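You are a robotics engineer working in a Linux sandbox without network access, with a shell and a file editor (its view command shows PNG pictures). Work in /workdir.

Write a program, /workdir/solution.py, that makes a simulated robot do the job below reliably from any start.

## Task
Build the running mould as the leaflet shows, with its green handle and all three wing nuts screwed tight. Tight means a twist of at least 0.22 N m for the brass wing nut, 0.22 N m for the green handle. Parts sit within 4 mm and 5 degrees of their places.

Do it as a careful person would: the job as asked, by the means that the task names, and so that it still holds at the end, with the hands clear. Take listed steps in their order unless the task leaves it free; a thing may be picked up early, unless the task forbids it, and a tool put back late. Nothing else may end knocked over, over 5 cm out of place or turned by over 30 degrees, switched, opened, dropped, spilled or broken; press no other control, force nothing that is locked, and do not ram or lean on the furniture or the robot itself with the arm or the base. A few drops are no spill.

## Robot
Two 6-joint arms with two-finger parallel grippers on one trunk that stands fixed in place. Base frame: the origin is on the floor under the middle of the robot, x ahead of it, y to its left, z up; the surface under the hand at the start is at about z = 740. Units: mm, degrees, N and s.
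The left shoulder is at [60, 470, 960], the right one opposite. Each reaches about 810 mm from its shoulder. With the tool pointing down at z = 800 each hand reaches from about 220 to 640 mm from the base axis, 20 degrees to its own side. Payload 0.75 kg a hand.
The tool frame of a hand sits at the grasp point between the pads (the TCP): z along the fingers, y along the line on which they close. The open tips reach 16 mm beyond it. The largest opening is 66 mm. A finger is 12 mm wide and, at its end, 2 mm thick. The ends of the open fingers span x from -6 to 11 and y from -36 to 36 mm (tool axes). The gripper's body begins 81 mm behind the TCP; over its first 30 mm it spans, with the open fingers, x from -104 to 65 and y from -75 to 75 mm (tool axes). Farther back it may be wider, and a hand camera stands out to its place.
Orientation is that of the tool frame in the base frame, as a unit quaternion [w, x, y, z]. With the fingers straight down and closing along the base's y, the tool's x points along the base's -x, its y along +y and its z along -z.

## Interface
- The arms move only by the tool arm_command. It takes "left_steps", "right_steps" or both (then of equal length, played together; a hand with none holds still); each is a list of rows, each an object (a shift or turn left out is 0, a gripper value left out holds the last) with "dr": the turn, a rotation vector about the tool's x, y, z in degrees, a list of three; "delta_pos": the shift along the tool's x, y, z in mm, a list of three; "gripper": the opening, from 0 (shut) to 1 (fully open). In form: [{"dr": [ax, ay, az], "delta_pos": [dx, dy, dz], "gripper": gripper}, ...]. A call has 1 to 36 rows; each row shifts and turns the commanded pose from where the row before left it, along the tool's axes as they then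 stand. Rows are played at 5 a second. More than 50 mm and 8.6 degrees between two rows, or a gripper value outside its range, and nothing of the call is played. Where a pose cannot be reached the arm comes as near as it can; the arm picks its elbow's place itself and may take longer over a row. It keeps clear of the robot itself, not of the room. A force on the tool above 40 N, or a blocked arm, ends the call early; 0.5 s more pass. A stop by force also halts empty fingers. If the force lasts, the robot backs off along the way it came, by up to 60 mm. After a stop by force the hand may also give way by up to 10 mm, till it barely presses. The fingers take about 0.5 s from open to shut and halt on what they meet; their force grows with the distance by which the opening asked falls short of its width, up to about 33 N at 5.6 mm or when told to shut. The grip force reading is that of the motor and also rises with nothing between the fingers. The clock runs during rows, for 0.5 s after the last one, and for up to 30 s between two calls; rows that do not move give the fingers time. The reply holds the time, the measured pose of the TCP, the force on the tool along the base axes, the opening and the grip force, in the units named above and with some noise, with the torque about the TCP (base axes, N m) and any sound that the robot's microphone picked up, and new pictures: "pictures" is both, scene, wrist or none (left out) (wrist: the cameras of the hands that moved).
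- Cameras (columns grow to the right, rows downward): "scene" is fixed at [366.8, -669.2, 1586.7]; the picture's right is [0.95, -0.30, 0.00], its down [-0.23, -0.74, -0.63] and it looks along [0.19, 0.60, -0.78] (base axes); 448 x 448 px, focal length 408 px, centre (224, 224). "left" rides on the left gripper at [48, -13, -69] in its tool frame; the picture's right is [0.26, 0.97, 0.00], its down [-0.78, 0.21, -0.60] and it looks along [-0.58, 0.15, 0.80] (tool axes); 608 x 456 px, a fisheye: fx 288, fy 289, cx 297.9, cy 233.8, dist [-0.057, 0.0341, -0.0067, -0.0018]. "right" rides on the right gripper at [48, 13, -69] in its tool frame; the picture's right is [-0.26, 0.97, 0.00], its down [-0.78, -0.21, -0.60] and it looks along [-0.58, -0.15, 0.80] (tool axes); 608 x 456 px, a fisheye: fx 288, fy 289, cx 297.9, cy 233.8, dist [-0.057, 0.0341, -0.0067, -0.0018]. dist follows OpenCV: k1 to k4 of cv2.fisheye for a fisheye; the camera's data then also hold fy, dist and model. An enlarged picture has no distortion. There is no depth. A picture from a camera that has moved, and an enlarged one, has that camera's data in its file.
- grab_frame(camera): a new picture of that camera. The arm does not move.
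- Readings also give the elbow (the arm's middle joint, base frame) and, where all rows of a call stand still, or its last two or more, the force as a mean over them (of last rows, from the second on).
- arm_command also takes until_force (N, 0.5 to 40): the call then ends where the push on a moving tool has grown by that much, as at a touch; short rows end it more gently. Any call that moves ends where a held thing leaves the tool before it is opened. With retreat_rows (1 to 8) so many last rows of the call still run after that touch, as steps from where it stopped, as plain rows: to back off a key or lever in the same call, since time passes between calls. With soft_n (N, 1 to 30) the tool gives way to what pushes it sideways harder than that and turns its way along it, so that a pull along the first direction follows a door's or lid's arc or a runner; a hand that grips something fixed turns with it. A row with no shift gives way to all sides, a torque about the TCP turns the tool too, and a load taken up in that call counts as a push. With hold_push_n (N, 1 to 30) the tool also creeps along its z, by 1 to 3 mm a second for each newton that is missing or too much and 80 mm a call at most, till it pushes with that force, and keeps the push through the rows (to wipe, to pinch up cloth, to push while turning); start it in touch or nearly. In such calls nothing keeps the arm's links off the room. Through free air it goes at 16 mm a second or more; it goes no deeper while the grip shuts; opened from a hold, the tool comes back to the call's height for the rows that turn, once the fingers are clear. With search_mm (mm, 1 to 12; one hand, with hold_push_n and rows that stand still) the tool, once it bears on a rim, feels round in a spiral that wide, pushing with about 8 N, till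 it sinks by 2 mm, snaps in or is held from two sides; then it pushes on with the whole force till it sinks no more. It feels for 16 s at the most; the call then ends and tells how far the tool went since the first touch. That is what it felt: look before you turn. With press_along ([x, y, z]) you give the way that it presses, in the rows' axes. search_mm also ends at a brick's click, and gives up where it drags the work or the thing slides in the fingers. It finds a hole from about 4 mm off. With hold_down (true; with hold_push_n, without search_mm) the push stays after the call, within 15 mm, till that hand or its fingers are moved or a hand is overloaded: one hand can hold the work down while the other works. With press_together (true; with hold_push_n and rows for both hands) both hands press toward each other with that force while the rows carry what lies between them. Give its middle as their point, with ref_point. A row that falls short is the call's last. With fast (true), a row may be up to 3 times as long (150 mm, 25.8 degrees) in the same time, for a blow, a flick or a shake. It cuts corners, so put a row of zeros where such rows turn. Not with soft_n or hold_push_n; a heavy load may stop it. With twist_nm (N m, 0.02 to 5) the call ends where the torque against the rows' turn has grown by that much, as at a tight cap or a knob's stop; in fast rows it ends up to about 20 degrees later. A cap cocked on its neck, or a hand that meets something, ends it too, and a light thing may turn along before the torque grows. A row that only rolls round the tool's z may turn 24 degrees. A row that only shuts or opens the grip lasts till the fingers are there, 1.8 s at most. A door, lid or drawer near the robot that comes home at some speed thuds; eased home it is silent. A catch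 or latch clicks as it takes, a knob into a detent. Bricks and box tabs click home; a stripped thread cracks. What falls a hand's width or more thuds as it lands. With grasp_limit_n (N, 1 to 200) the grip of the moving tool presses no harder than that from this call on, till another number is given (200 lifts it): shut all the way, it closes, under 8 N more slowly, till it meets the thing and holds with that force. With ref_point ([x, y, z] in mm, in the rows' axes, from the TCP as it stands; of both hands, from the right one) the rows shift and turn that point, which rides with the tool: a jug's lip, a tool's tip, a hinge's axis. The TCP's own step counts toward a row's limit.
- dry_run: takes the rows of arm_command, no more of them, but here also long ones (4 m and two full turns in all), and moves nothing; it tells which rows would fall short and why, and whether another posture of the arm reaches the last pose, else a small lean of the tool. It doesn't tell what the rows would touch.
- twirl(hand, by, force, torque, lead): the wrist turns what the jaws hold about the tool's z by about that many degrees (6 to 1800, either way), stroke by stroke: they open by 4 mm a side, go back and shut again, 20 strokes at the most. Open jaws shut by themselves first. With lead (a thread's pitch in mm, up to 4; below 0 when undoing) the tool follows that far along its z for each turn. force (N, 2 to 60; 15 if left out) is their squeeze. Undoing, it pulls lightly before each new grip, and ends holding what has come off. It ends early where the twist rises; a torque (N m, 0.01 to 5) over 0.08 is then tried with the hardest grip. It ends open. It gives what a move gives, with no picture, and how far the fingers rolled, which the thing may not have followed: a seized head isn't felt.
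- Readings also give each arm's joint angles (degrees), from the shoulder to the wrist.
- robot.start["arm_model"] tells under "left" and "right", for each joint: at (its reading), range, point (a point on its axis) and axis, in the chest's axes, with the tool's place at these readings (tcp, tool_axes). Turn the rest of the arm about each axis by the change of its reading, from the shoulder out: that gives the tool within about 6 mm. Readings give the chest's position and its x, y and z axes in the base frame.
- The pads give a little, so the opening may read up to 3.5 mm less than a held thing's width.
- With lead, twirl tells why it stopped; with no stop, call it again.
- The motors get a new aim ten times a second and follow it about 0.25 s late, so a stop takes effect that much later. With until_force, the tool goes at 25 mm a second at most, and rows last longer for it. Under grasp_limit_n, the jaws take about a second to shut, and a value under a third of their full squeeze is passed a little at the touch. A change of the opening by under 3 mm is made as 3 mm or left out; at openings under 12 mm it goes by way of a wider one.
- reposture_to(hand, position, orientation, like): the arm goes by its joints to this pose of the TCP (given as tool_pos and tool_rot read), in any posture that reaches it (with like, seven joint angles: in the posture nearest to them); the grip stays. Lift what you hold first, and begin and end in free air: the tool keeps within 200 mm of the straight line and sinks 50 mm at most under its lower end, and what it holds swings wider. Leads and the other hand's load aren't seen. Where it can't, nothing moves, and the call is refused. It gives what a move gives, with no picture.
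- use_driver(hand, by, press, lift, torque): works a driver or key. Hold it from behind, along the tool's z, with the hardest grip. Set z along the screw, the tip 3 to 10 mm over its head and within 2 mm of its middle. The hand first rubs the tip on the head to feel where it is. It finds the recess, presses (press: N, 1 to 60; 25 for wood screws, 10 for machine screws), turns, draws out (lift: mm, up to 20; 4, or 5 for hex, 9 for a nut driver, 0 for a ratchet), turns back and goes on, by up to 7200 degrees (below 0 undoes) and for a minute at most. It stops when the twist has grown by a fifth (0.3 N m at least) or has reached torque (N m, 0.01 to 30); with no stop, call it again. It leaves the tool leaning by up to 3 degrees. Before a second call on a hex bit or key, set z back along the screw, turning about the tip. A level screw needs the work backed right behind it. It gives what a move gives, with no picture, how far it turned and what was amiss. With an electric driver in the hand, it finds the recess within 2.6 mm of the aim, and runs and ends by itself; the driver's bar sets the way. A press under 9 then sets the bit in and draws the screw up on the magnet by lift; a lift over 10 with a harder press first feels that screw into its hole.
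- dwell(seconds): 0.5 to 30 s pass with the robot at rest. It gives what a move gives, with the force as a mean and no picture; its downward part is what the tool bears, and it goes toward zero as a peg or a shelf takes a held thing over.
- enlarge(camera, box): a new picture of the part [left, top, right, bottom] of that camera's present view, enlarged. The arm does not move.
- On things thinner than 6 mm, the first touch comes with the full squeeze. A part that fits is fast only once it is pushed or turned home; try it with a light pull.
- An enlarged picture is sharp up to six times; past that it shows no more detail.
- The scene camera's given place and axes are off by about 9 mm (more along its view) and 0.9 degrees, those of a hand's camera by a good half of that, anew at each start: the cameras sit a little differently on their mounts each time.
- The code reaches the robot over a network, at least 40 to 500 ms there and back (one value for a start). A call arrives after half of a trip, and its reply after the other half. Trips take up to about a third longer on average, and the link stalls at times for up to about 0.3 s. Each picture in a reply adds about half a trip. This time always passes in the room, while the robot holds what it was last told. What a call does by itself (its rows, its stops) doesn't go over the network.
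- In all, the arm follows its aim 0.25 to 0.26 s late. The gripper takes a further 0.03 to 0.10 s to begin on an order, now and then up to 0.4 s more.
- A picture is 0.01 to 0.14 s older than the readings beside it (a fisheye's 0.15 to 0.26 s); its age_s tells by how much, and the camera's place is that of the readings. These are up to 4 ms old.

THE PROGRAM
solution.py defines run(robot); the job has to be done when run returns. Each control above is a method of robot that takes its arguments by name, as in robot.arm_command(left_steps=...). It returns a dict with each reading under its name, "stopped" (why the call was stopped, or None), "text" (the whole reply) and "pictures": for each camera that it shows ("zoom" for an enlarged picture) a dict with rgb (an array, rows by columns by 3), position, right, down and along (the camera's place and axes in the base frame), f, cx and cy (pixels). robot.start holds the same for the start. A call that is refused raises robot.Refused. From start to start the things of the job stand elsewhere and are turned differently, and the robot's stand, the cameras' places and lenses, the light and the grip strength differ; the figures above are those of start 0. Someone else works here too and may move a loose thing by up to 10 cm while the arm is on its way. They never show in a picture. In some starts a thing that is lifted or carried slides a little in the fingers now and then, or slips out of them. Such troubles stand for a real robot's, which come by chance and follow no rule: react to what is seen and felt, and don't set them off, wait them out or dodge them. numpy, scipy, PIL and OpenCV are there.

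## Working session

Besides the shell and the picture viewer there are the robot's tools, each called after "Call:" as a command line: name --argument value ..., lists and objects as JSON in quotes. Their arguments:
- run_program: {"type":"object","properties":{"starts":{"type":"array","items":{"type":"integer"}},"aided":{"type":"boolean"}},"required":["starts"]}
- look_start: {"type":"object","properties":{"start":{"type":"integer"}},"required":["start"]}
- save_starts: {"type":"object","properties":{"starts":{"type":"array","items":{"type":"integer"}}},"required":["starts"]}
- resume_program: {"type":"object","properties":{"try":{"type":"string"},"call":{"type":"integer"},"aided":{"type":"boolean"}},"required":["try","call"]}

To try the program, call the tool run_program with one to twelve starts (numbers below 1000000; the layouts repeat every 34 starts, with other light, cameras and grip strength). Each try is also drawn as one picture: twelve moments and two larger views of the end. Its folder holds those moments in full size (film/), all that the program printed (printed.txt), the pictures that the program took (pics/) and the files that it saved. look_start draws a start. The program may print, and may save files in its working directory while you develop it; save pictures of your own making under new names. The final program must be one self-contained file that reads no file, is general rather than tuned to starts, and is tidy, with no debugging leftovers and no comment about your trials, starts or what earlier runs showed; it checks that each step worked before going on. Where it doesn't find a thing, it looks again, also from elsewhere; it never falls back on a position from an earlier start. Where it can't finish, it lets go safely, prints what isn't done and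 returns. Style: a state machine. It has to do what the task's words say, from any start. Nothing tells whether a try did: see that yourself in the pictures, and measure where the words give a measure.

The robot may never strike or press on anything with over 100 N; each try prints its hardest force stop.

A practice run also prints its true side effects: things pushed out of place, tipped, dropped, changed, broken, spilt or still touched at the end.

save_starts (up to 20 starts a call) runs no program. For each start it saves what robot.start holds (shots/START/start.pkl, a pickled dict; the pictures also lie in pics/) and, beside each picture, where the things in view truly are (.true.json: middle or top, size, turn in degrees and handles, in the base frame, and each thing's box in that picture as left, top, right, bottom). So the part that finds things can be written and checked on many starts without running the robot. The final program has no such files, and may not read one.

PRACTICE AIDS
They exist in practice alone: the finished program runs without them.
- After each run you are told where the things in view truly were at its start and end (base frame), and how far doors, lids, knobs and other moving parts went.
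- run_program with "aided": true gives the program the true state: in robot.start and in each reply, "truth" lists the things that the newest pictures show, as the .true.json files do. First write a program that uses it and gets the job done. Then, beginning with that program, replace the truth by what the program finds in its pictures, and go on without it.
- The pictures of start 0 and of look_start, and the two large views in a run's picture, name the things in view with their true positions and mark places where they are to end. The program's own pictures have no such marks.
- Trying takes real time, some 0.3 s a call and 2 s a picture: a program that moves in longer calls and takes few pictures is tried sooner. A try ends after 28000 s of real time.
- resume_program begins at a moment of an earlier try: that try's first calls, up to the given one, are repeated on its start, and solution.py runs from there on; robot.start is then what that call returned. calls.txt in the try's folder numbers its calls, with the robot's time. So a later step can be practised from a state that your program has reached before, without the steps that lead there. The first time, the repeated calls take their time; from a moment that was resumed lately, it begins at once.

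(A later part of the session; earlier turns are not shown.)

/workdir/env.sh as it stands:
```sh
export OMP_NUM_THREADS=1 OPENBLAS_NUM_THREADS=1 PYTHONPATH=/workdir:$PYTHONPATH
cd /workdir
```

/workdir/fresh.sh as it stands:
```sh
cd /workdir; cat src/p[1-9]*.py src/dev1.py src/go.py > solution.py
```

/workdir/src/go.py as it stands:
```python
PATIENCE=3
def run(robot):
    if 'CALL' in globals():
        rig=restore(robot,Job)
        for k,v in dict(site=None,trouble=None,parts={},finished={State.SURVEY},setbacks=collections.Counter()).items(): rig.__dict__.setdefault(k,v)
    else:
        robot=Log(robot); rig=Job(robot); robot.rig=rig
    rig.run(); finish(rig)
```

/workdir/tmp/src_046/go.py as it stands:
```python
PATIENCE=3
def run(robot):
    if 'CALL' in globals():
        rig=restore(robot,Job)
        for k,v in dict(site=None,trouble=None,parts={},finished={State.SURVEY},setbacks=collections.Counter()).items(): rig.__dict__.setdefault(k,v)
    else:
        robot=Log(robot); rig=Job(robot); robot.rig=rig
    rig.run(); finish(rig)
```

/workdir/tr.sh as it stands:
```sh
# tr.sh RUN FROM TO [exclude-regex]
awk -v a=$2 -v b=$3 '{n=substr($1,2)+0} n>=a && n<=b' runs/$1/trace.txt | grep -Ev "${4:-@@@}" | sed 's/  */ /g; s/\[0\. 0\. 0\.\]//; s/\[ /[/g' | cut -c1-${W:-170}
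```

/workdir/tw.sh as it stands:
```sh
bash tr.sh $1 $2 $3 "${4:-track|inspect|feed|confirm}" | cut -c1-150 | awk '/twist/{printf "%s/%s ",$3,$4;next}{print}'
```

```bash
. /workdir/env.sh; cd /workdir; sleep 570; cat tmp/s1 tmp/s2 | sed 's/<[^ ]*>//' | cut -c1-220
```

```text
2 78s [380.  60.] -160  sl3 PRESS-br(inf>0.1,50) | st2l te6Hr ha7ddl[1.1] br3r br2r nu9ddddl[0.6] nu14Hddr[0.2] nu14Hddr[0.2]
14 170s [320.   0.] 140  ha~8 PRESS-br(inf>0.1,50) br~5 sl3 PUSH-te(inf>0.1,50) | st2l te5Hr ha2r[0.9] br2r br2r nu16Hddr[0.1] nu6ddl[0.1] nu5ddr[0.1]
20 56s [300.  60.] -80  sl4 PRESS-te(inf>0.0,50) nu~15H | st2l te5Hr ha9ddr[0.9] br9Hl br2r nu2l[0.1] nu5ddr[0.1] nu14Hddl[0.1]
26 53s [300. -60.] -100  sl3 PRESS-br(inf>0.0,50) | st3l te4l ha5ddr[1.0] br2r br2r nu14Hddl[0.1] nu5ddr[0.1] nu23ddHddddr[0.1]
28 156s [320. -60.] -110  br~5 sl3 nu~23 nu~14H | st3l PUSH-te(inf>0.0,160) te5Hr ha7ddr[1.0] br2r br2r nu2l[0.1] nu5ddr[0.1] nu5ddr[0.7]
32 59s [340. -80.] -100  br~6 sl3 nu~17H | st5l te5Hr ha5ddr[0.9] br2r br2r nu4r[0.1] nu18Hddddr[0.1] nu5ddr[0.4]
3 79s [340. -80.] -100  sl4 PRESS-br(inf>0.0,160) nu~14H nu~5 | st5l te5Hr ha5ddr[0.9] br2r br2r nu2l[0.1] nu2r[0.1] nu5ddr[0.4]
7 128s [360. -60.] -110  sl3 PUSH-te(inf>0.0,50) PRESS-br(inf>0.0,120) nu~15H | st3l te5Hr ha5ddr[0.7] br3r br2r nu2l[0.1] nu5ddr[0.1] nu19Hddddr[1.2]
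13 148s [300.  60.] -80  sl3 PUSH-te(inf>0.0,50) nu~14H | st2l te8ddHr ha7ddr[0.9] br8Hl br2r nu2l[0.1] nu5ddr[0.1] nu10ddddl[0.1]
21 160s [320. -80.] -110  br~5 PRESS-sl(inf>1.5,50) sl5 ha~5 | st4l te6Hr ha2r[0.8] br2r br2r nu7ddr[0.1] nu21ddHddr[0.1] nu5ddr[0.1]
31 40s [340.  80.] -80  br~5 br~6 sl4 | st2l te6Hr ha11ddddl[0.8] br2l br3r nu9ddddl[0.1] nu14Hddr[0.1] nu14Hddl[0.3]
```

```bash
. /workdir/env.sh; cd /workdir; sleep 45; tail -n 1 tmp/s2 | sed 's/<[^ ]*>//' | cut -c1-220; pgrep -f tsim.py | wc -l; sed -i 's/PATIENCE=3/PATIENCE=4/' src/go.py; bash fresh.sh; python -m py_compile solution.py && echo ok; df -h /workdir | tail -n 1
```

```text
33 68s [340.  80.] -80  sl6 | st2l te6Hr ha9ddddl[0.7] br8Hl br3r nu9ddddl[0.1] nu14Hddr[0.1] nu10ddddl[0.3]
0
ok
/dev/vda        252G  9.6G   72G  12% /
```

Call:
run_program --starts '[36,39,42,44,45,46,49,51,52,53,54]' --aided true

```text
start 36: the program ran to its end; ended at 3816 s after 1888 calls; force stops 0; side effects: none; picture: runs/049_start36/film.png
truly, at the start (base frame, mm): mould slipper middle [444.0, 45.0, 791.0], turned -127.0 degrees; mould stock middle [412.0, 215.0, 791.0], turned -77.0 degrees; zinc template middle [461.0, 485.0, 752.0], turned -55.0 degrees; red brace middle [417.0, -272.0, 746.0], turned 78.0 degrees; red brace middle [259.0, -369.0, 746.0], turned 86.0 degrees; green handle middle [584.0, -313.0, 757.0], turned 69.0 degrees; brass wing nut middle [288.0, -104.0, 748.0], turned 34.0 degrees; brass wing nut middle [603.0, -433.0, 748.0], turned -72.0 degrees; brass wing nut middle [350.0, -393.0, 748.0], turned 94.0 degrees; template rest middle [571.0, 349.0, 781.0], turned -76.0 degrees; leaflet middle [776.0, 17.0, 873.0], turned -86.0 degrees
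truly, at the end (base frame, mm): mould slipper middle [382.0, 65.0, 791.0], turned -164.0 degrees; mould stock middle [400.0, 4.0, 791.0], turned -164.0 degrees; zinc template middle [403.0, -7.0, 777.0], turned -163.0 degrees; red brace middle [454.0, 14.0, 818.0], turned 68.0 degrees; red brace middle [350.0, -16.0, 830.0], turned 145.0 degrees; green handle middle [384.0, 58.0, 834.0], turned 142.0 degrees; brass wing nut middle [488.0, 96.0, 834.0], turned -36.0 degrees; brass wing nut middle [421.0, -68.0, 845.0], turned -121.0 degrees; brass wing nut middle [276.0, 35.0, 846.0], turned -50.0 degrees
HIGH_NUT: the nut has slipped out of the fingers
STOCK_NUT: the nut has slipped out of the fingers
STOCK_NUT: the nut has slipped out of the fingers
All steps are done.

start 39: the program ran to its end; ended at 2965 s after 1450 calls; force stops 0; side effects: none; picture: runs/049_start39/film.png
truly, at the start (base frame, mm): mould slipper middle [493.0, -69.0, 791.0], turned -99.0 degrees; mould stock middle [456.0, 145.0, 791.0], turned -96.0 degrees; zinc template middle [512.0, 243.0, 750.0], turned -51.0 degrees; red brace middle [391.0, -113.0, 746.0], turned 98.0 degrees; red brace middle [608.0, -266.0, 746.0], turned 79.0 degrees; green handle middle [534.0, -385.0, 757.0], turned 114.0 degrees; brass wing nut middle [268.0, -137.0, 748.0], turned -46.0 degrees; brass wing nut middle [301.0, -199.0, 748.0], turned -174.0 degrees; brass wing nut middle [396.0, -398.0, 748.0], turned 76.0 degrees; template rest middle [412.0, 275.0, 781.0], turned -77.0 degrees
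truly, at the end (base frame, mm): mould slipper middle [408.0, -36.0, 791.0], turned 86.0 degrees; mould stock middle [345.0, -31.0, 791.0], turned 86.0 degrees; zinc template middle [333.0, -29.0, 777.0], turned 86.0 degrees; red brace middle [336.0, -85.0, 818.0], turned 138.0 degrees; red brace middle [344.0, 23.0, 830.0], turned 34.0 degrees; green handle middle [400.0, -35.0, 834.0], turned 120.0 degrees; brass wing nut middle [416.0, 74.0, 846.0], turned -33.0 degrees; brass wing nut middle [269.0, -26.0, 845.0], turned -104.0 degrees; brass wing nut middle [400.0, -145.0, 834.0], turned -119.0 degrees
STOCK_NUT: the nut is not where it was
All steps are done.

start 42: the program ran to its end; ended at 3382 s after 2054 calls; force stops 0; side effects: none; picture: runs/049_start42/film.png
truly, at the start (base frame, mm): mould slipper middle [429.0, 26.0, 791.0], turned -3.0 degrees; mould stock middle [406.0, 275.0, 791.0], turned -75.0 degrees; zinc template middle [578.0, 372.0, 752.0], turned -74.0 degrees; red brace middle [245.0, -174.0, 746.0], turned 73.0 degrees; red brace middle [425.0, -292.0, 746.0], turned -173.0 degrees; green handle middle [370.0, -456.0, 757.0], turned -171.0 degrees; brass wing nut middle [380.0, -174.0, 748.0], turned 20.0 degrees; brass wing nut middle [226.0, -388.0, 748.0], turned -108.0 degrees; brass wing nut middle [448.0, -368.0, 748.0], turned 110.0 degrees; template rest middle [385.0, 390.0, 781.0], turned -78.0 degrees
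truly, at the end (base frame, mm): mould slipper middle [391.0, 52.0, 791.0], turned 88.0 degrees; mould stock middle [327.0, 54.0, 791.0], turned 89.0 degrees; zinc template middle [315.0, 55.0, 777.0], turned 88.0 degrees; red brace middle [536.0, -73.0, 746.0], turned -89.0 degrees; red brace middle [425.0, -292.0, 746.0], turned -173.0 degrees; green handle middle [383.0, 52.0, 834.0], turned 177.0 degrees; brass wing nut middle [380.0, -174.0, 748.0], turned 20.0 degrees; brass wing nut middle [226.0, -388.0, 748.0], turned -108.0 degrees; brass wing nut middle [448.0, -368.0, 748.0], turned 110.0 degrees; template rest middle [385.0, 390.0, 781.0], turned -78.0 degrees
HANDLE: the handle does not get tight
HANDLE: the handle does not get tight
HANDLE: the handle does not get tight
HANDLE: the handle does not get tight
Not done: handle, low brace, high brace, low nut, high nut, stock nut

start 44: the program ran to its end; ended at 2915 s after 1793 calls; force stops 0; side effects: none; picture: runs/049_start44/film.png
truly, at the start (base frame, mm): mould slipper middle [514.0, -24.0, 791.0], turned 149.0 degrees; mould stock middle [455.0, 151.0, 791.0], turned -98.0 degrees; zinc template middle [534.0, 405.0, 784.0], turned 18.0 degrees; red brace middle [336.0, -31.0, 746.0], turned 103.0 degrees; red brace middle [525.0, -459.0, 746.0], turned -88.0 degrees; green handle middle [386.0, -239.0, 757.0], turned -77.0 degrees; brass wing nut middle [309.0, -432.0, 748.0], turned 93.0 degrees; brass wing nut middle [742.0, -287.0, 748.0], turned 30.0 degrees; brass wing nut middle [409.0, -316.0, 748.0], turned -72.0 degrees; template rest middle [497.0, 361.0, 781.0], turned -109.0 degrees
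truly, at the end (base frame, mm): mould slipper middle [427.0, 82.0, 791.0], turned 30.0 degrees; mould stock middle [395.0, 137.0, 791.0], turned 30.0 degrees; zinc template middle [389.0, 148.0, 777.0], turned 30.0 degrees; red brace middle [440.0, 169.0, 830.0], turned 159.0 degrees; red brace middle [345.0, 116.0, 818.0], turned 82.0 degrees; green handle middle [423.0, 89.0, 834.0], turned -157.0 degrees; brass wing nut middle [332.0, 27.0, 834.0], turned 59.0 degrees; brass wing nut middle [522.0, 137.0, 846.0], turned 156.0 degrees; brass wing nut middle [357.0, 203.0, 845.0], turned -29.0 degrees
LOW_NUT: the nut has slipped out of the fingers
LOW_NUT: the nut has slipped out of the fingers
All steps are done.

start 45: the program ran to its end; ended at 2918 s after 1716 calls; force stops 0; side effects: none; picture: runs/049_start45/film.png
truly, at the start (base frame, mm): mould slipper middle [437.0, -50.0, 791.0], turned 62.0 degrees; mould stock middle [478.0, 421.0, 791.0], turned -93.0 degrees; zinc template middle [373.0, 251.0, 744.0], turned -160.0 degrees; red brace middle [539.0, 197.0, 746.0], turned -33.0 degrees; red brace middle [653.0, -207.0, 746.0], turned 13.0 degrees; green handle middle [297.0, -167.0, 757.0], turned 98.0 degrees; brass wing nut middle [294.0, -61.0, 748.0], turned 72.0 degrees; brass wing nut middle [469.0, -289.0, 748.0], turned -2.0 degrees; brass wing nut middle [579.0, -48.0, 748.0], turned 178.0 degrees
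truly, at the end (base frame, mm): mould slipper middle [331.0, 53.0, 791.0], turned -62.0 degrees; mould stock middle [388.0, 83.0, 791.0], turned -62.0 degrees; zinc template middle [399.0, 88.0, 777.0], turned -62.0 degrees; red brace middle [367.0, 133.0, 818.0], turned -10.0 degrees; red brace middle [419.0, 37.0, 830.0], turned 66.0 degrees; green handle middle [338.0, 57.0, 834.0], turned -163.0 degrees; brass wing nut middle [279.0, 149.0, 834.0], turned -32.0 degrees; brass wing nut middle [383.0, -44.0, 846.0], turned 69.0 degrees; brass wing nut middle [454.0, 118.0, 845.0], turned 139.0 degrees; template rest middle [438.0, 500.0, 781.0], turned -90.0 degrees
SLIPPER: there is no free way to move the template
SLIPPER: there is no free way to move the template
SLIPPER: there is no free way to move the template
All steps are done.

start 46: the program ran to its end; ended at 3031 s after 1783 calls; force stops 0; side effects: none; picture: runs/049_start46/film.png
truly, at the start (base frame, mm): mould slipper middle [521.0, 88.0, 791.0], turned 17.0 degrees; mould stock middle [506.0, 200.0, 791.0], turned -91.0 degrees; zinc template middle [512.0, 388.0, 783.0], turned -30.0 degrees; red brace middle [392.0, -102.0, 746.0], turned -124.0 degrees; red brace middle [378.0, -391.0, 746.0], turned -84.0 degrees; green handle middle [589.0, -265.0, 757.0], turned 100.0 degrees; brass wing nut middle [310.0, -279.0, 748.0], turned 180.0 degrees; brass wing nut middle [275.0, -441.0, 748.0], turned -4.0 degrees; brass wing nut middle [501.0, -274.0, 748.0], turned 144.0 degrees; template rest middle [459.0, 332.0, 781.0], turned -95.0 degrees
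truly, at the end (base frame, mm): mould slipper middle [303.0, 86.0, 791.0], turned -83.0 degrees; mould stock middle [368.0, 93.0, 791.0], turned -84.0 degrees; zinc template middle [380.0, 94.0, 777.0], turned -84.0 degrees; red brace middle [367.0, 148.0, 818.0], turned -31.0 degrees; red brace middle [379.0, 40.0, 830.0], turned 44.0 degrees; green handle middle [311.0, 87.0, 834.0], turned -86.0 degrees; brass wing nut middle [291.0, 196.0, 834.0], turned 151.0 degrees; brass wing nut middle [316.0, -23.0, 846.0], turned 79.0 degrees; brass wing nut middle [443.0, 101.0, 845.0], turned -32.0 degrees; template rest middle [459.0, 331.0, 781.0], turned -95.0 degrees
HIGH_BRACE: the brace does not go home
HIGH_NUT: the nut has slipped out of the fingers
All steps are done.

start 49: the program ran to its end; ended at 2878 s after 1753 calls; force stops 0; side effects: none; picture: runs/049_start49/film.png
truly, at the start (base frame, mm): mould slipper middle [542.0, 155.0, 791.0], turned 119.0 degrees; mould stock middle [430.0, 347.0, 791.0], turned -86.0 degrees; zinc template middle [494.0, 551.0, 744.0], turned -109.0 degrees; red brace middle [358.0, -372.0, 746.0], turned -128.0 degrees; red brace middle [290.0, 60.0, 746.0], turned -113.0 degrees; green handle middle [465.0, -126.0, 757.0], turned 6.0 degrees; brass wing nut middle [438.0, -241.0, 748.0], turned 174.0 degrees; brass wing nut middle [621.0, -111.0, 748.0], turned 89.0 degrees; brass wing nut middle [420.0, 1.0, 748.0], turned 106.0 degrees; template rest middle [438.0, 450.0, 781.0], turned -90.0 degrees
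truly, at the end (base frame, mm): mould slipper middle [301.0, 93.0, 791.0], turned -86.0 degrees; mould stock middle [366.0, 97.0, 791.0], turned -86.0 degrees; zinc template middle [378.0, 98.0, 777.0], turned -86.0 degrees; red brace middle [376.0, 44.0, 830.0], turned 42.0 degrees; red brace middle [367.0, 151.0, 818.0], turned 146.0 degrees; green handle middle [309.0, 94.0, 834.0], turned -140.0 degrees; brass wing nut middle [309.0, -17.0, 846.0], turned 76.0 degrees; brass wing nut middle [441.0, 102.0, 845.0], turned 150.0 degrees; brass wing nut middle [292.0, 203.0, 834.0], turned -33.0 degrees; template rest middle [438.0, 450.0, 781.0], turned -90.0 degrees
TEMPLATE: there is no free way to move the template
HANDLE: the handle has slipped out of the fingers
All steps are done.

start 51: the program ran to its end; ended at 3071 s after 1678 calls; force stops 0; side effects: none; picture: runs/049_start51/film.png
truly, at the start (base frame, mm): mould slipper middle [437.0, 91.0, 791.0], turned -179.0 degrees; mould stock middle [464.0, 263.0, 791.0], turned -95.0 degrees; zinc template middle [352.0, 389.0, 757.0], turned -8.0 degrees; red brace middle [231.0, -289.0, 746.0], turned 100.0 degrees; red brace middle [509.0, -278.0, 746.0], turned 34.0 degrees; green handle middle [564.0, -419.0, 757.0], turned 63.0 degrees; brass wing nut middle [477.0, -384.0, 748.0], turned 85.0 degrees; brass wing nut middle [369.0, -352.0, 748.0], turned 68.0 degrees; brass wing nut middle [428.0, -114.0, 748.0], turned 76.0 degrees; leaflet middle [732.0, 27.0, 873.0], turned -96.0 degrees
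truly, at the end (base frame, mm): mould slipper middle [343.0, 109.0, 791.0], turned 169.0 degrees; mould stock middle [330.0, 45.0, 791.0], turned 170.0 degrees; zinc template middle [329.0, 34.0, 777.0], turned 170.0 degrees; red brace middle [277.0, 51.0, 830.0], turned 117.0 degrees; green handle middle [341.0, 102.0, 834.0], turned -84.0 degrees; brass wing nut middle [317.0, -29.0, 845.0], turned 61.0 degrees; brass wing nut middle [234.0, 130.0, 846.0], turned -59.0 degrees; template rest middle [484.0, 378.0, 781.0], turned -98.0 degrees
All steps are done.

start 52: the program ran to its end; ended at 2818 s after 1656 calls; force stops 0; side effects: none; picture: runs/049_start52/film.png
truly, at the start (base frame, mm): mould slipper middle [495.0, -4.0, 791.0], turned -104.0 degrees; mould stock middle [462.0, 187.0, 791.0], turned -99.0 degrees; zinc template middle [478.0, 549.0, 752.0], turned -119.0 degrees; red brace middle [376.0, -63.0, 746.0], turned 82.0 degrees; red brace middle [522.0, -269.0, 746.0], turned 84.0 degrees; green handle middle [672.0, -332.0, 757.0], turned -48.0 degrees; brass wing nut middle [581.0, -315.0, 748.0], turned -132.0 degrees; brass wing nut middle [388.0, -248.0, 748.0], turned 100.0 degrees; brass wing nut middle [388.0, -346.0, 748.0], turned -27.0 degrees
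truly, at the end (base frame, mm): mould slipper middle [339.0, -75.0, 791.0], turned -114.0 degrees; mould stock middle [397.0, -101.0, 791.0], turned -113.0 degrees; zinc template middle [408.0, -106.0, 777.0], turned -114.0 degrees; red brace middle [382.0, -152.0, 830.0], turned 14.0 degrees; red brace middle [425.0, -53.0, 818.0], turned -62.0 degrees; brass wing nut middle [466.0, -131.0, 845.0], turned -125.0 degrees; brass wing nut middle [383.0, 26.0, 834.0], turned -33.0 degrees; brass wing nut middle [294.0, -176.0, 846.0], turned -114.0 degrees; template rest middle [404.0, 402.0, 781.0], turned -116.0 degrees
SLIPPER: the nut is not where it was
All steps are done.

start 53: the program ran to its end; ended at 3019 s after 1680 calls; force stops 0; side effects: none; picture: runs/049_start53/film.png
truly, at the start (base frame, mm): mould slipper middle [487.0, 86.0, 791.0], turned -171.0 degrees; mould stock middle [377.0, 186.0, 791.0], turned -81.0 degrees; zinc template middle [619.0, 284.0, 775.0], turned 85.0 degrees; red brace middle [442.0, -228.0, 746.0], turned 153.0 degrees; red brace middle [304.0, -25.0, 746.0], turned 87.0 degrees; green handle middle [675.0, -326.0, 757.0], turned 157.0 degrees; brass wing nut middle [357.0, -52.0, 748.0], turned 75.0 degrees; brass wing nut middle [600.0, -37.0, 748.0], turned -28.0 degrees; brass wing nut middle [409.0, -392.0, 748.0], turned 90.0 degrees; template rest middle [548.0, 385.0, 781.0], turned -78.0 degrees
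truly, at the end (base frame, mm): mould slipper middle [373.0, 72.0, 791.0], turned -164.0 degrees; mould stock middle [391.0, 10.0, 791.0], turned -164.0 degrees; zinc template middle [394.0, -2.0, 777.0], turned -164.0 degrees; red brace middle [341.0, -11.0, 830.0], turned 145.0 degrees; red brace middle [446.0, 20.0, 818.0], turned 68.0 degrees; green handle middle [376.0, 64.0, 834.0], turned 142.0 degrees; brass wing nut middle [268.0, 41.0, 846.0], turned 78.0 degrees; brass wing nut middle [479.0, 102.0, 834.0], turned -16.0 degrees; brass wing nut middle [412.0, -62.0, 845.0], turned 47.0 degrees
HANDLE: the handle is not where it was
All steps are done.

start 54: the program ran to its end; ended at 3621 s after 1669 calls; force stops 0; side effects: none; picture: runs/049_start54/film.png
truly, at the start (base frame, mm): mould slipper middle [417.0, 62.0, 791.0], turned -90.0 degrees; mould stock middle [519.0, 322.0, 791.0], turned -86.0 degrees; zinc template middle [509.0, 272.0, 744.0], turned -86.0 degrees; red brace middle [562.0, 92.0, 746.0], turned 68.0 degrees; red brace middle [520.0, -148.0, 746.0], turned 175.0 degrees; green handle middle [311.0, -261.0, 757.0], turned -2.0 degrees; brass wing nut middle [328.0, -360.0, 748.0], turned 7.0 degrees; brass wing nut middle [330.0, -162.0, 748.0], turned 26.0 degrees; brass wing nut middle [453.0, -273.0, 748.0], turned 127.0 degrees; template rest middle [438.0, 450.0, 781.0], turned -90.0 degrees
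truly, at the end (base frame, mm): mould slipper middle [296.0, 67.0, 791.0], turned -82.0 degrees; mould stock middle [361.0, 76.0, 791.0], turned -82.0 degrees; zinc template middle [372.0, 78.0, 777.0], turned -82.0 degrees; red brace middle [357.0, 131.0, 818.0], turned -30.0 degrees; red brace middle [374.0, 23.0, 830.0], turned -134.0 degrees; green handle middle [304.0, 68.0, 834.0], turned -138.0 degrees; brass wing nut middle [312.0, -42.0, 846.0], turned -101.0 degrees; brass wing nut middle [280.0, 176.0, 834.0], turned 151.0 degrees; brass wing nut middle [436.0, 86.0, 845.0], turned -29.0 degrees; template rest middle [438.0, 450.0, 781.0], turned -90.0 degrees
SLIPPER: the slipper did not hang in the fingers as meant
STOCK: the stock is not where it was
All steps are done.
```

```bash
. /workdir/env.sh; cd /workdir; cp -r src tmp/src_049; a=$(grep -m1 "== HANDLE" runs/049_start42/trace.txt | sed 's/\[\([0-9]*\)\].*/\1/'); bash tw.sh 049_start42 $a $((a+480)) 'track|inspect|feed|confirm|handle [lr]' | cut -c1-300 | head -60
```

```text
[358] == HANDLE cpu 187 wall 1359
[432] thread -2.06 -3.23 -162.49 34.20
[436] sight handle 0.81 height -3.15 yaw 148.58 [-0.03 -0.14 -0.07 -2. ]
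[443] stroke 153.93 313.42 0.11 34.50
[448] sight handle 0.83 height -4.39 yaw -166.18 [-0.03 -0.31 -0.1 -1.34]
[452] stroke 154.09 313.70 0.12 34.50
[457] sight handle 0.81 height -5.39 yaw -120.25 [-0.05 -0.22 0. -0.38]
[463] stroke 155.01 234.03 0.12 34.20
[468] sight handle 0.85 height -6.19 yaw 4.70 [0.17 0.05 0.12 -1.01]
[499] pressing [1.21 0.22 0.15] 57.02
[501] sight handle 0.84 height -6.57 yaw 2.40 [-0.11 -0.07 -0.26 -2.3 ]
[504] sight handle 0.79 height -6.28 yaw 1.82 [0.05 -0.31 0.12 -0.58]
9.51/0.11 19.49/0.12 29.73/0.12 39.53/0.11 49.61/0.12 59.61/0.17 69.52/0.13 79.50/0.11 89.56/0.16 99.61/0.13 109.64/0.11 119.61/0.12 129.55/0.16 139.64/0.11 [522] walked [0.4 -0.64]
[522] stroke 157.13 139.64 0.11 31.80
[527] sight handle 0.79 height -6.76 yaw -138.77 [0.03 -0.29 0.03 -0.95]
9.42/0.13 19.80/0.12 29.50/0.11 39.50/0.12 49.41/0.11 59.50/0.15 69.59/0.13 79.31/0.13 89.62/0.12 99.48/0.13 109.25/0.16 119.30/0.16 129.01/0.27 139.39/0.27 [546] walked [-0.25 0.18]
[546] stroke 159.11 139.39 0.27 31.50
[551] sight handle 0.77 height -7.17 yaw 83.02 [-0.13 -0.35 0.02 1.17]
9.24/0.29 13.30/0.33 17.21/0.33 21.38/0.26 31.28/0.33 35.18/0.28 39.21/0.30 43.28/0.26 53.12/0.43 [564] walked [1.76 3.35]
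[564] stroke 161.00 53.12 0.43 30.60
[569] sight handle 0.77 height -7.11 yaw 32.61 [-0.04 -0.45 0.18 2.71]
9.37/0.22 19.18/0.33 [574] walked [-0.35 0.96]
[574] stroke 162.69 19.18 0.33 31.50
[578] sight handle 0.78 height -7.04 yaw 13.36 [-0.08 -0.36 0.13 -0.07]
[590] pressing [1.63 0.07 0.24] 57.02
[592] sight handle 0.89 height -7.27 yaw 12.31 [-0.05 -0.25 -0.02 -1.05]
[595] sight handle 0.80 height -7.11 yaw 12.57 [0.01 -0.34 0.03 0.27]
9.00/0.33 13.19/0.27 23.43/0.21 33.22/0.28 36.92/0.25 47.23/0.34 [603] walked [2.31 3.1 ]
[603] stroke 152.23 47.23 0.34 30.90
[608] sight handle 0.78 height -7.08 yaw -33.63 [0.05 -0.42 0.13 1.02]
9.12/0.34 13.29/0.23 23.49/0.26 33.52/0.21 [618] walked [1.1 3.54]
[618] stroke 154.34 33.52 0.21 31.20
[623] sight handle 0.76 height -7.12 yaw -66.82 [-0.03 -0.37 0.11 0.34]
9.28/0.30 13.08/0.27 23.49/0.21 33.38/0.27 [631] walked [1.27 2.74]
[631] stroke 153.41 33.38 0.27 30.90
[636] sight handle 0.77 height -7.19 yaw -99.43 [0.01 -0.42 0.09 0.77]
9.29/0.34 13.09/0.32 17.24/0.27 27.19/0.29 [643] walked [0.19 1.17]
[643] stroke 154.40 27.19 0.29 30.90
[647] sight handle 0.77 height -7.10 yaw -127.50 [0.02 -0.38 0.19 -0.87]
[659] pressing [1.67 1.66 -0.31] 52.69
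[661] sight handle 0.86 height -7.48 yaw -127.88 [-0.26 -0.16 -0.21 -0.38]
[664] sight handle 0.77 height -6.93 yaw -128.10 [-0.16 -0.31 0.16 -0.23]
8.97/0.25 19.39/0.32 23.19/0.32 27.13/0.29 31.10/0.24 41.18/0.30 [672] walked [1.2 3.21]
[672] stroke 162.10 41.18 0.30 30.90
[677] sight handle 0.78 height -7.08 yaw -170.04 [-0.07 -0.52 0.14 -0.76]
9.40/0.25 19.29/0.27 29.25/0.26 39.34/0.31 43.17/0.24 53.23/0.31 [689] walked [1.25 2.86]
[689] stroke 161.79 53.23 0.31 30.90
[694] sight handle 0.76 height -7.21 yaw 137.60 [-0. -0.43 0.13 0.87]
9.30/0.23 18.91/0.31 23.29/0.32 [701] walked [0.05 2.1 ]
[701] stroke 163.80 23.29 0.32 30.90
[705] sight handle 0.77 height -7.05 yaw 114.62 [-0.04 -0.41 0.18 0.31]
[717] pressing [-0.25 0.82 -0.2 ] 52.69
[719] sight handle 0.87 height -7.34 yaw 116.32 [-0.08 -0.18 -0.1 1.7 ]
[722] sight handle 0.78 height -7.31 yaw 115.53 [-0.05 -0.36 -0. -0.79]
9.14/0.29 13.14/0.26 23.15/0.31 26.96/0.29 31.21/0.25 41.15/0.23 [731] walked [0.65 3.37]
[731] stroke 165.95 41.15 0.23 30.90
[736] sight handle 0.74 height -6.94 yaw 72.75 [-0.08 -0.41 0.19 -1.64]
9.30/0.27 19.08/0.32 22.99/0.35 27.26/0.28 30.98/0.29 35.49/0.33 [746] walked [0.97 3.18]
[746] stroke 163.01 35.49 0.33 30.90
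[750] sight handle 0.74 height -7.14 yaw 37.62 [-0.07 -0.37 0.18 0.35]
```

```bash
. /workdir/env.sh; cd /workdir; for s in 36 39 44 45 46 49 51 52 53 54; do echo "-- $s"; grep -E "Lost|Setback|Stuck|Stopped|doubt|in place" runs/049_start$s/trace.txt | sed 's/  */ /g; s/:[0-9][0-9]*//g' | cut -c1-170; done
```

```text
-- 36
[1118] Lost screw_on>start_thread>present>bring>pick>withdraw>line>follow>play : the nut has slipped out of the fingers
[1198] in place? 0.14 [-0.76 -0.41 2.36]
[1198] doubt nut 0.34 0.62 [ 4.11 1.13 2.71 -0.85 31.02 -1.17]
[1417] Lost screw_on>start_thread>present>bring>put>reach>go>follow>play : the nut has slipped out of the fingers
[1497] in place? 0.15 [-0.7 -0.21 3.55]
[1497] doubt nut 0.00 0.80 [ 47.77 -28.37 3.25 12.91 -19.45 -18.94]
[1533] Lost screw_on>start_thread>present>bring>put>reach>go>follow>play : the nut has slipped out of the fingers
[1614] in place? 0.09 [-0.25 -0.92 3. ]
[1614] doubt nut 0.12 0.65 [ 6.7 8.84 18.64 -63.09 -166.95 2.64]
-- 39
[1179] Lost screw_on>start_thread>present>bring>pick>confirm : the nut is not where it was
[1257] in place? 0.12 [-0.03 0.95 2.82]
[1257] doubt nut 0.00 0.65 [ 21. -95.48 0.58 -1.35 -1.73 6.43]
-- 44
[806] Lost screw_on>start_thread>present>bring>pick>withdraw>line>follow>play : the nut has slipped out of the fingers
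[886] in place? 0.16 [0.37 0.32 2.8 ]
[886] doubt nut 0.42 0.62 [ 1.46 -0.21 3.04 -1.18 25.81 0.23]
[897] Lost screw_on>start_thread>present>bring>pick>withdraw>line>follow>play : the nut has slipped out of the fingers
[978] in place? 0.13 [0.54 0.36 4.19]
[978] doubt nut 0.07 0.75 [-12.27 -2.51 -4.41 19.3 -28.34 -3.42]
-- 45
[116] Stuck set_slipper>make_room>put_aside>bring : there is no free way to move the template
[151] doubt handle 0.43 0.64 [ 1.01 0.32 0.1 -1.05 0.53 -7.98]
[151] Stuck set_slipper>make_room>put_aside>bring : there is no free way to move the template
[185] doubt leaflet 0.54 0.52 [ 0.15 -0.13 -0.03 -0.07 -0.18 -0.06]
[185] Stuck set_slipper>make_room>put_aside>bring : there is no free way to move the template
[272] doubt template 0.53 0.63 [ 1.27 -0.04 -6.8 1.92 -1.63 0.19]
-- 46
[725] Setback put_on>lower : the brace does not go home
[1148] Lost screw_on>start_thread>present>bring>pick>withdraw>line>follow>play : the nut has slipped out of the fingers
[1228] in place? 0.14 [-0.82 0.47 3.82]
[1228] doubt nut 0.38 0.69 [ 0.03 -1.5 3.84 29. -2.45 0.55]
-- 49
[136] doubt template 0.11 0.38 [ 377.62 -14.83 33.11 111.31 -135.45 -4.42]
[278] Stuck put_on>bring>slide : there is no free way to move the template
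[357] in place? 0.24 [0.39 1.25 2.13]
[357] doubt template 0.26 0.65 [-395.66 1.99 -31.85 -117.4 131.24 4.3 ]
[503] Lost screw_on>start_thread>present>bring>put>reach>go>follow>play : the handle has slipped out of the fingers
[584] in place? 0.08 [0.17 0.47 5.48]
[584] doubt handle 0.10 0.47 [-19.86 -3.82 0.57 -5.66 -6.28 45.13]
[1410] doubt nut 0.00 0.73 [ 50.59 -19.85 4.08 -0.14 31.99 -2.65]
[1426] doubt nut 0.00 0.73 [ 125.62 55.18 -3.43 -30.49 -31.44 -137.89]
-- 51
[118] doubt brace 0.00 0.83 [-49.9 -0.55 0.04 0.01 -0.03 -0.11]
[769] doubt brace 0.00 0.78 [ -50.37 -0.01 -0.01 -0.03 -0.01 -179.98]
[786] doubt brace 0.00 0.76 [-43.53 1. 0.07 -0.01 0.02 176.47]
[803] doubt brace 0.00 0.81 [-37.59 -17.98 -0. -0.01 -0.02 -4.1 ]
[820] doubt brace 0.19 0.84 [-5.72 -7.77 0.02 -0.04 0. 0.16]
-- 52
[132] Lost set_slipper>make_room>put_aside>bring>pick>confirm : the nut is not where it was
[210] doubt nut 0.00 0.69 [24.2 44.51 -0.62 16.2 5.37 24.9 ]
-- 53
[512] Lost screw_on>start_thread>present>bring>pick>confirm : the handle is not where it was
[590] in place? 0.06 [0.38 0.11 3.65]
[590] doubt handle 0.00 0.70 [ -14.14 -118.5 10.56 -43.54 -71.19 -79.67]
-- 54
[88] Lost set_slipper>bring>pick : the slipper did not hang in the fingers as meant
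[168] doubt leaflet 0.54 0.52 [ 0.25 0.07 -0.03 0.08 -0.23 0.05]
[208] doubt template 0.05 0.56 [ 34.37 29.01 5.36 -10.64 -0.56 0.46]
[254] Lost put_on>bring>pick>confirm : the stock is not where it was
[332] in place? 0.03 [-0.29 -0.59 2.22]
[332] doubt stock 0.16 0.79 [-2.88 45.77 9.01 66.93 5.78 -0.45]
[332] doubt template 0.53 0.80 [-0.17 1.5 -1.24 4.41 -0.05 0.22]
```

```bash
. /workdir/env.sh; cd /workdir; ls; wc -l src/*.py
```

```text
__pycache__
armfit.py
ba_free.py
design.py
dimfit.py
dims.py
dv.py
e1.py
e2.py
e3.py
e4.py
ed.py
env.sh
fresh.sh
frozen
gt.py
jb.py
jd.py
jfit.py
jid.py
lib.py
mk.py
mont.py
pics
plot.py
rdet.sh
recal.py
runs
shots
solution.py
src
start0
sv.py
t1.py
t2.py
t_c.py
t_drift.py
t_e.py
t_g.py
t_h.py
t_h1.py
t_h2.py
t_h3.py
t_h4.py
t_h5.py
t_h6.py
t_j.py
t_k.py
t_m.py
t_n.py
t_n2.py
t_n3.py
t_n4.py
t_p.py
t_roll.py
t_roll2.py
t_s.py
t_sl.py
t_tr.py
t_u.py
tall.sh
tdet.py
tg.py
tmp
top.py
topv.py
tr.sh
tsim.py
tw.sh
    39 src/dev0.py
    56 src/dev1.py
    30 src/e2.py
    11 src/e3.py
    22 src/e4.py
    30 src/e5.py
    13 src/e6.py
     5 src/e7.py
     9 src/e8.py
    33 src/e9.py
     8 src/go.py
     6 src/go1.py
    45 src/kin0.py
   119 src/p1_geometry.py
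   186 src/p2_shapes.py
   204 src/p3_vision.py
   292 src/p4_arms.py
   231 src/p5_motion.py
   247 src/p6_finding.py
   488 src/p7_planning.py
   325 src/p8_handling.py
   472 src/p9_building.py
   233 src/p9z_job.py
    75 src/vis0.py
    67 src/x0.py
    15 src/x1.py
    14 src/x2.py
    14 src/x3.py
    20 src/x4.py
     9 src/x5.py
    21 src/x6.py
    10 src/x7.py
    15 src/x8.py
    29 src/x9.py
  3393 total
```

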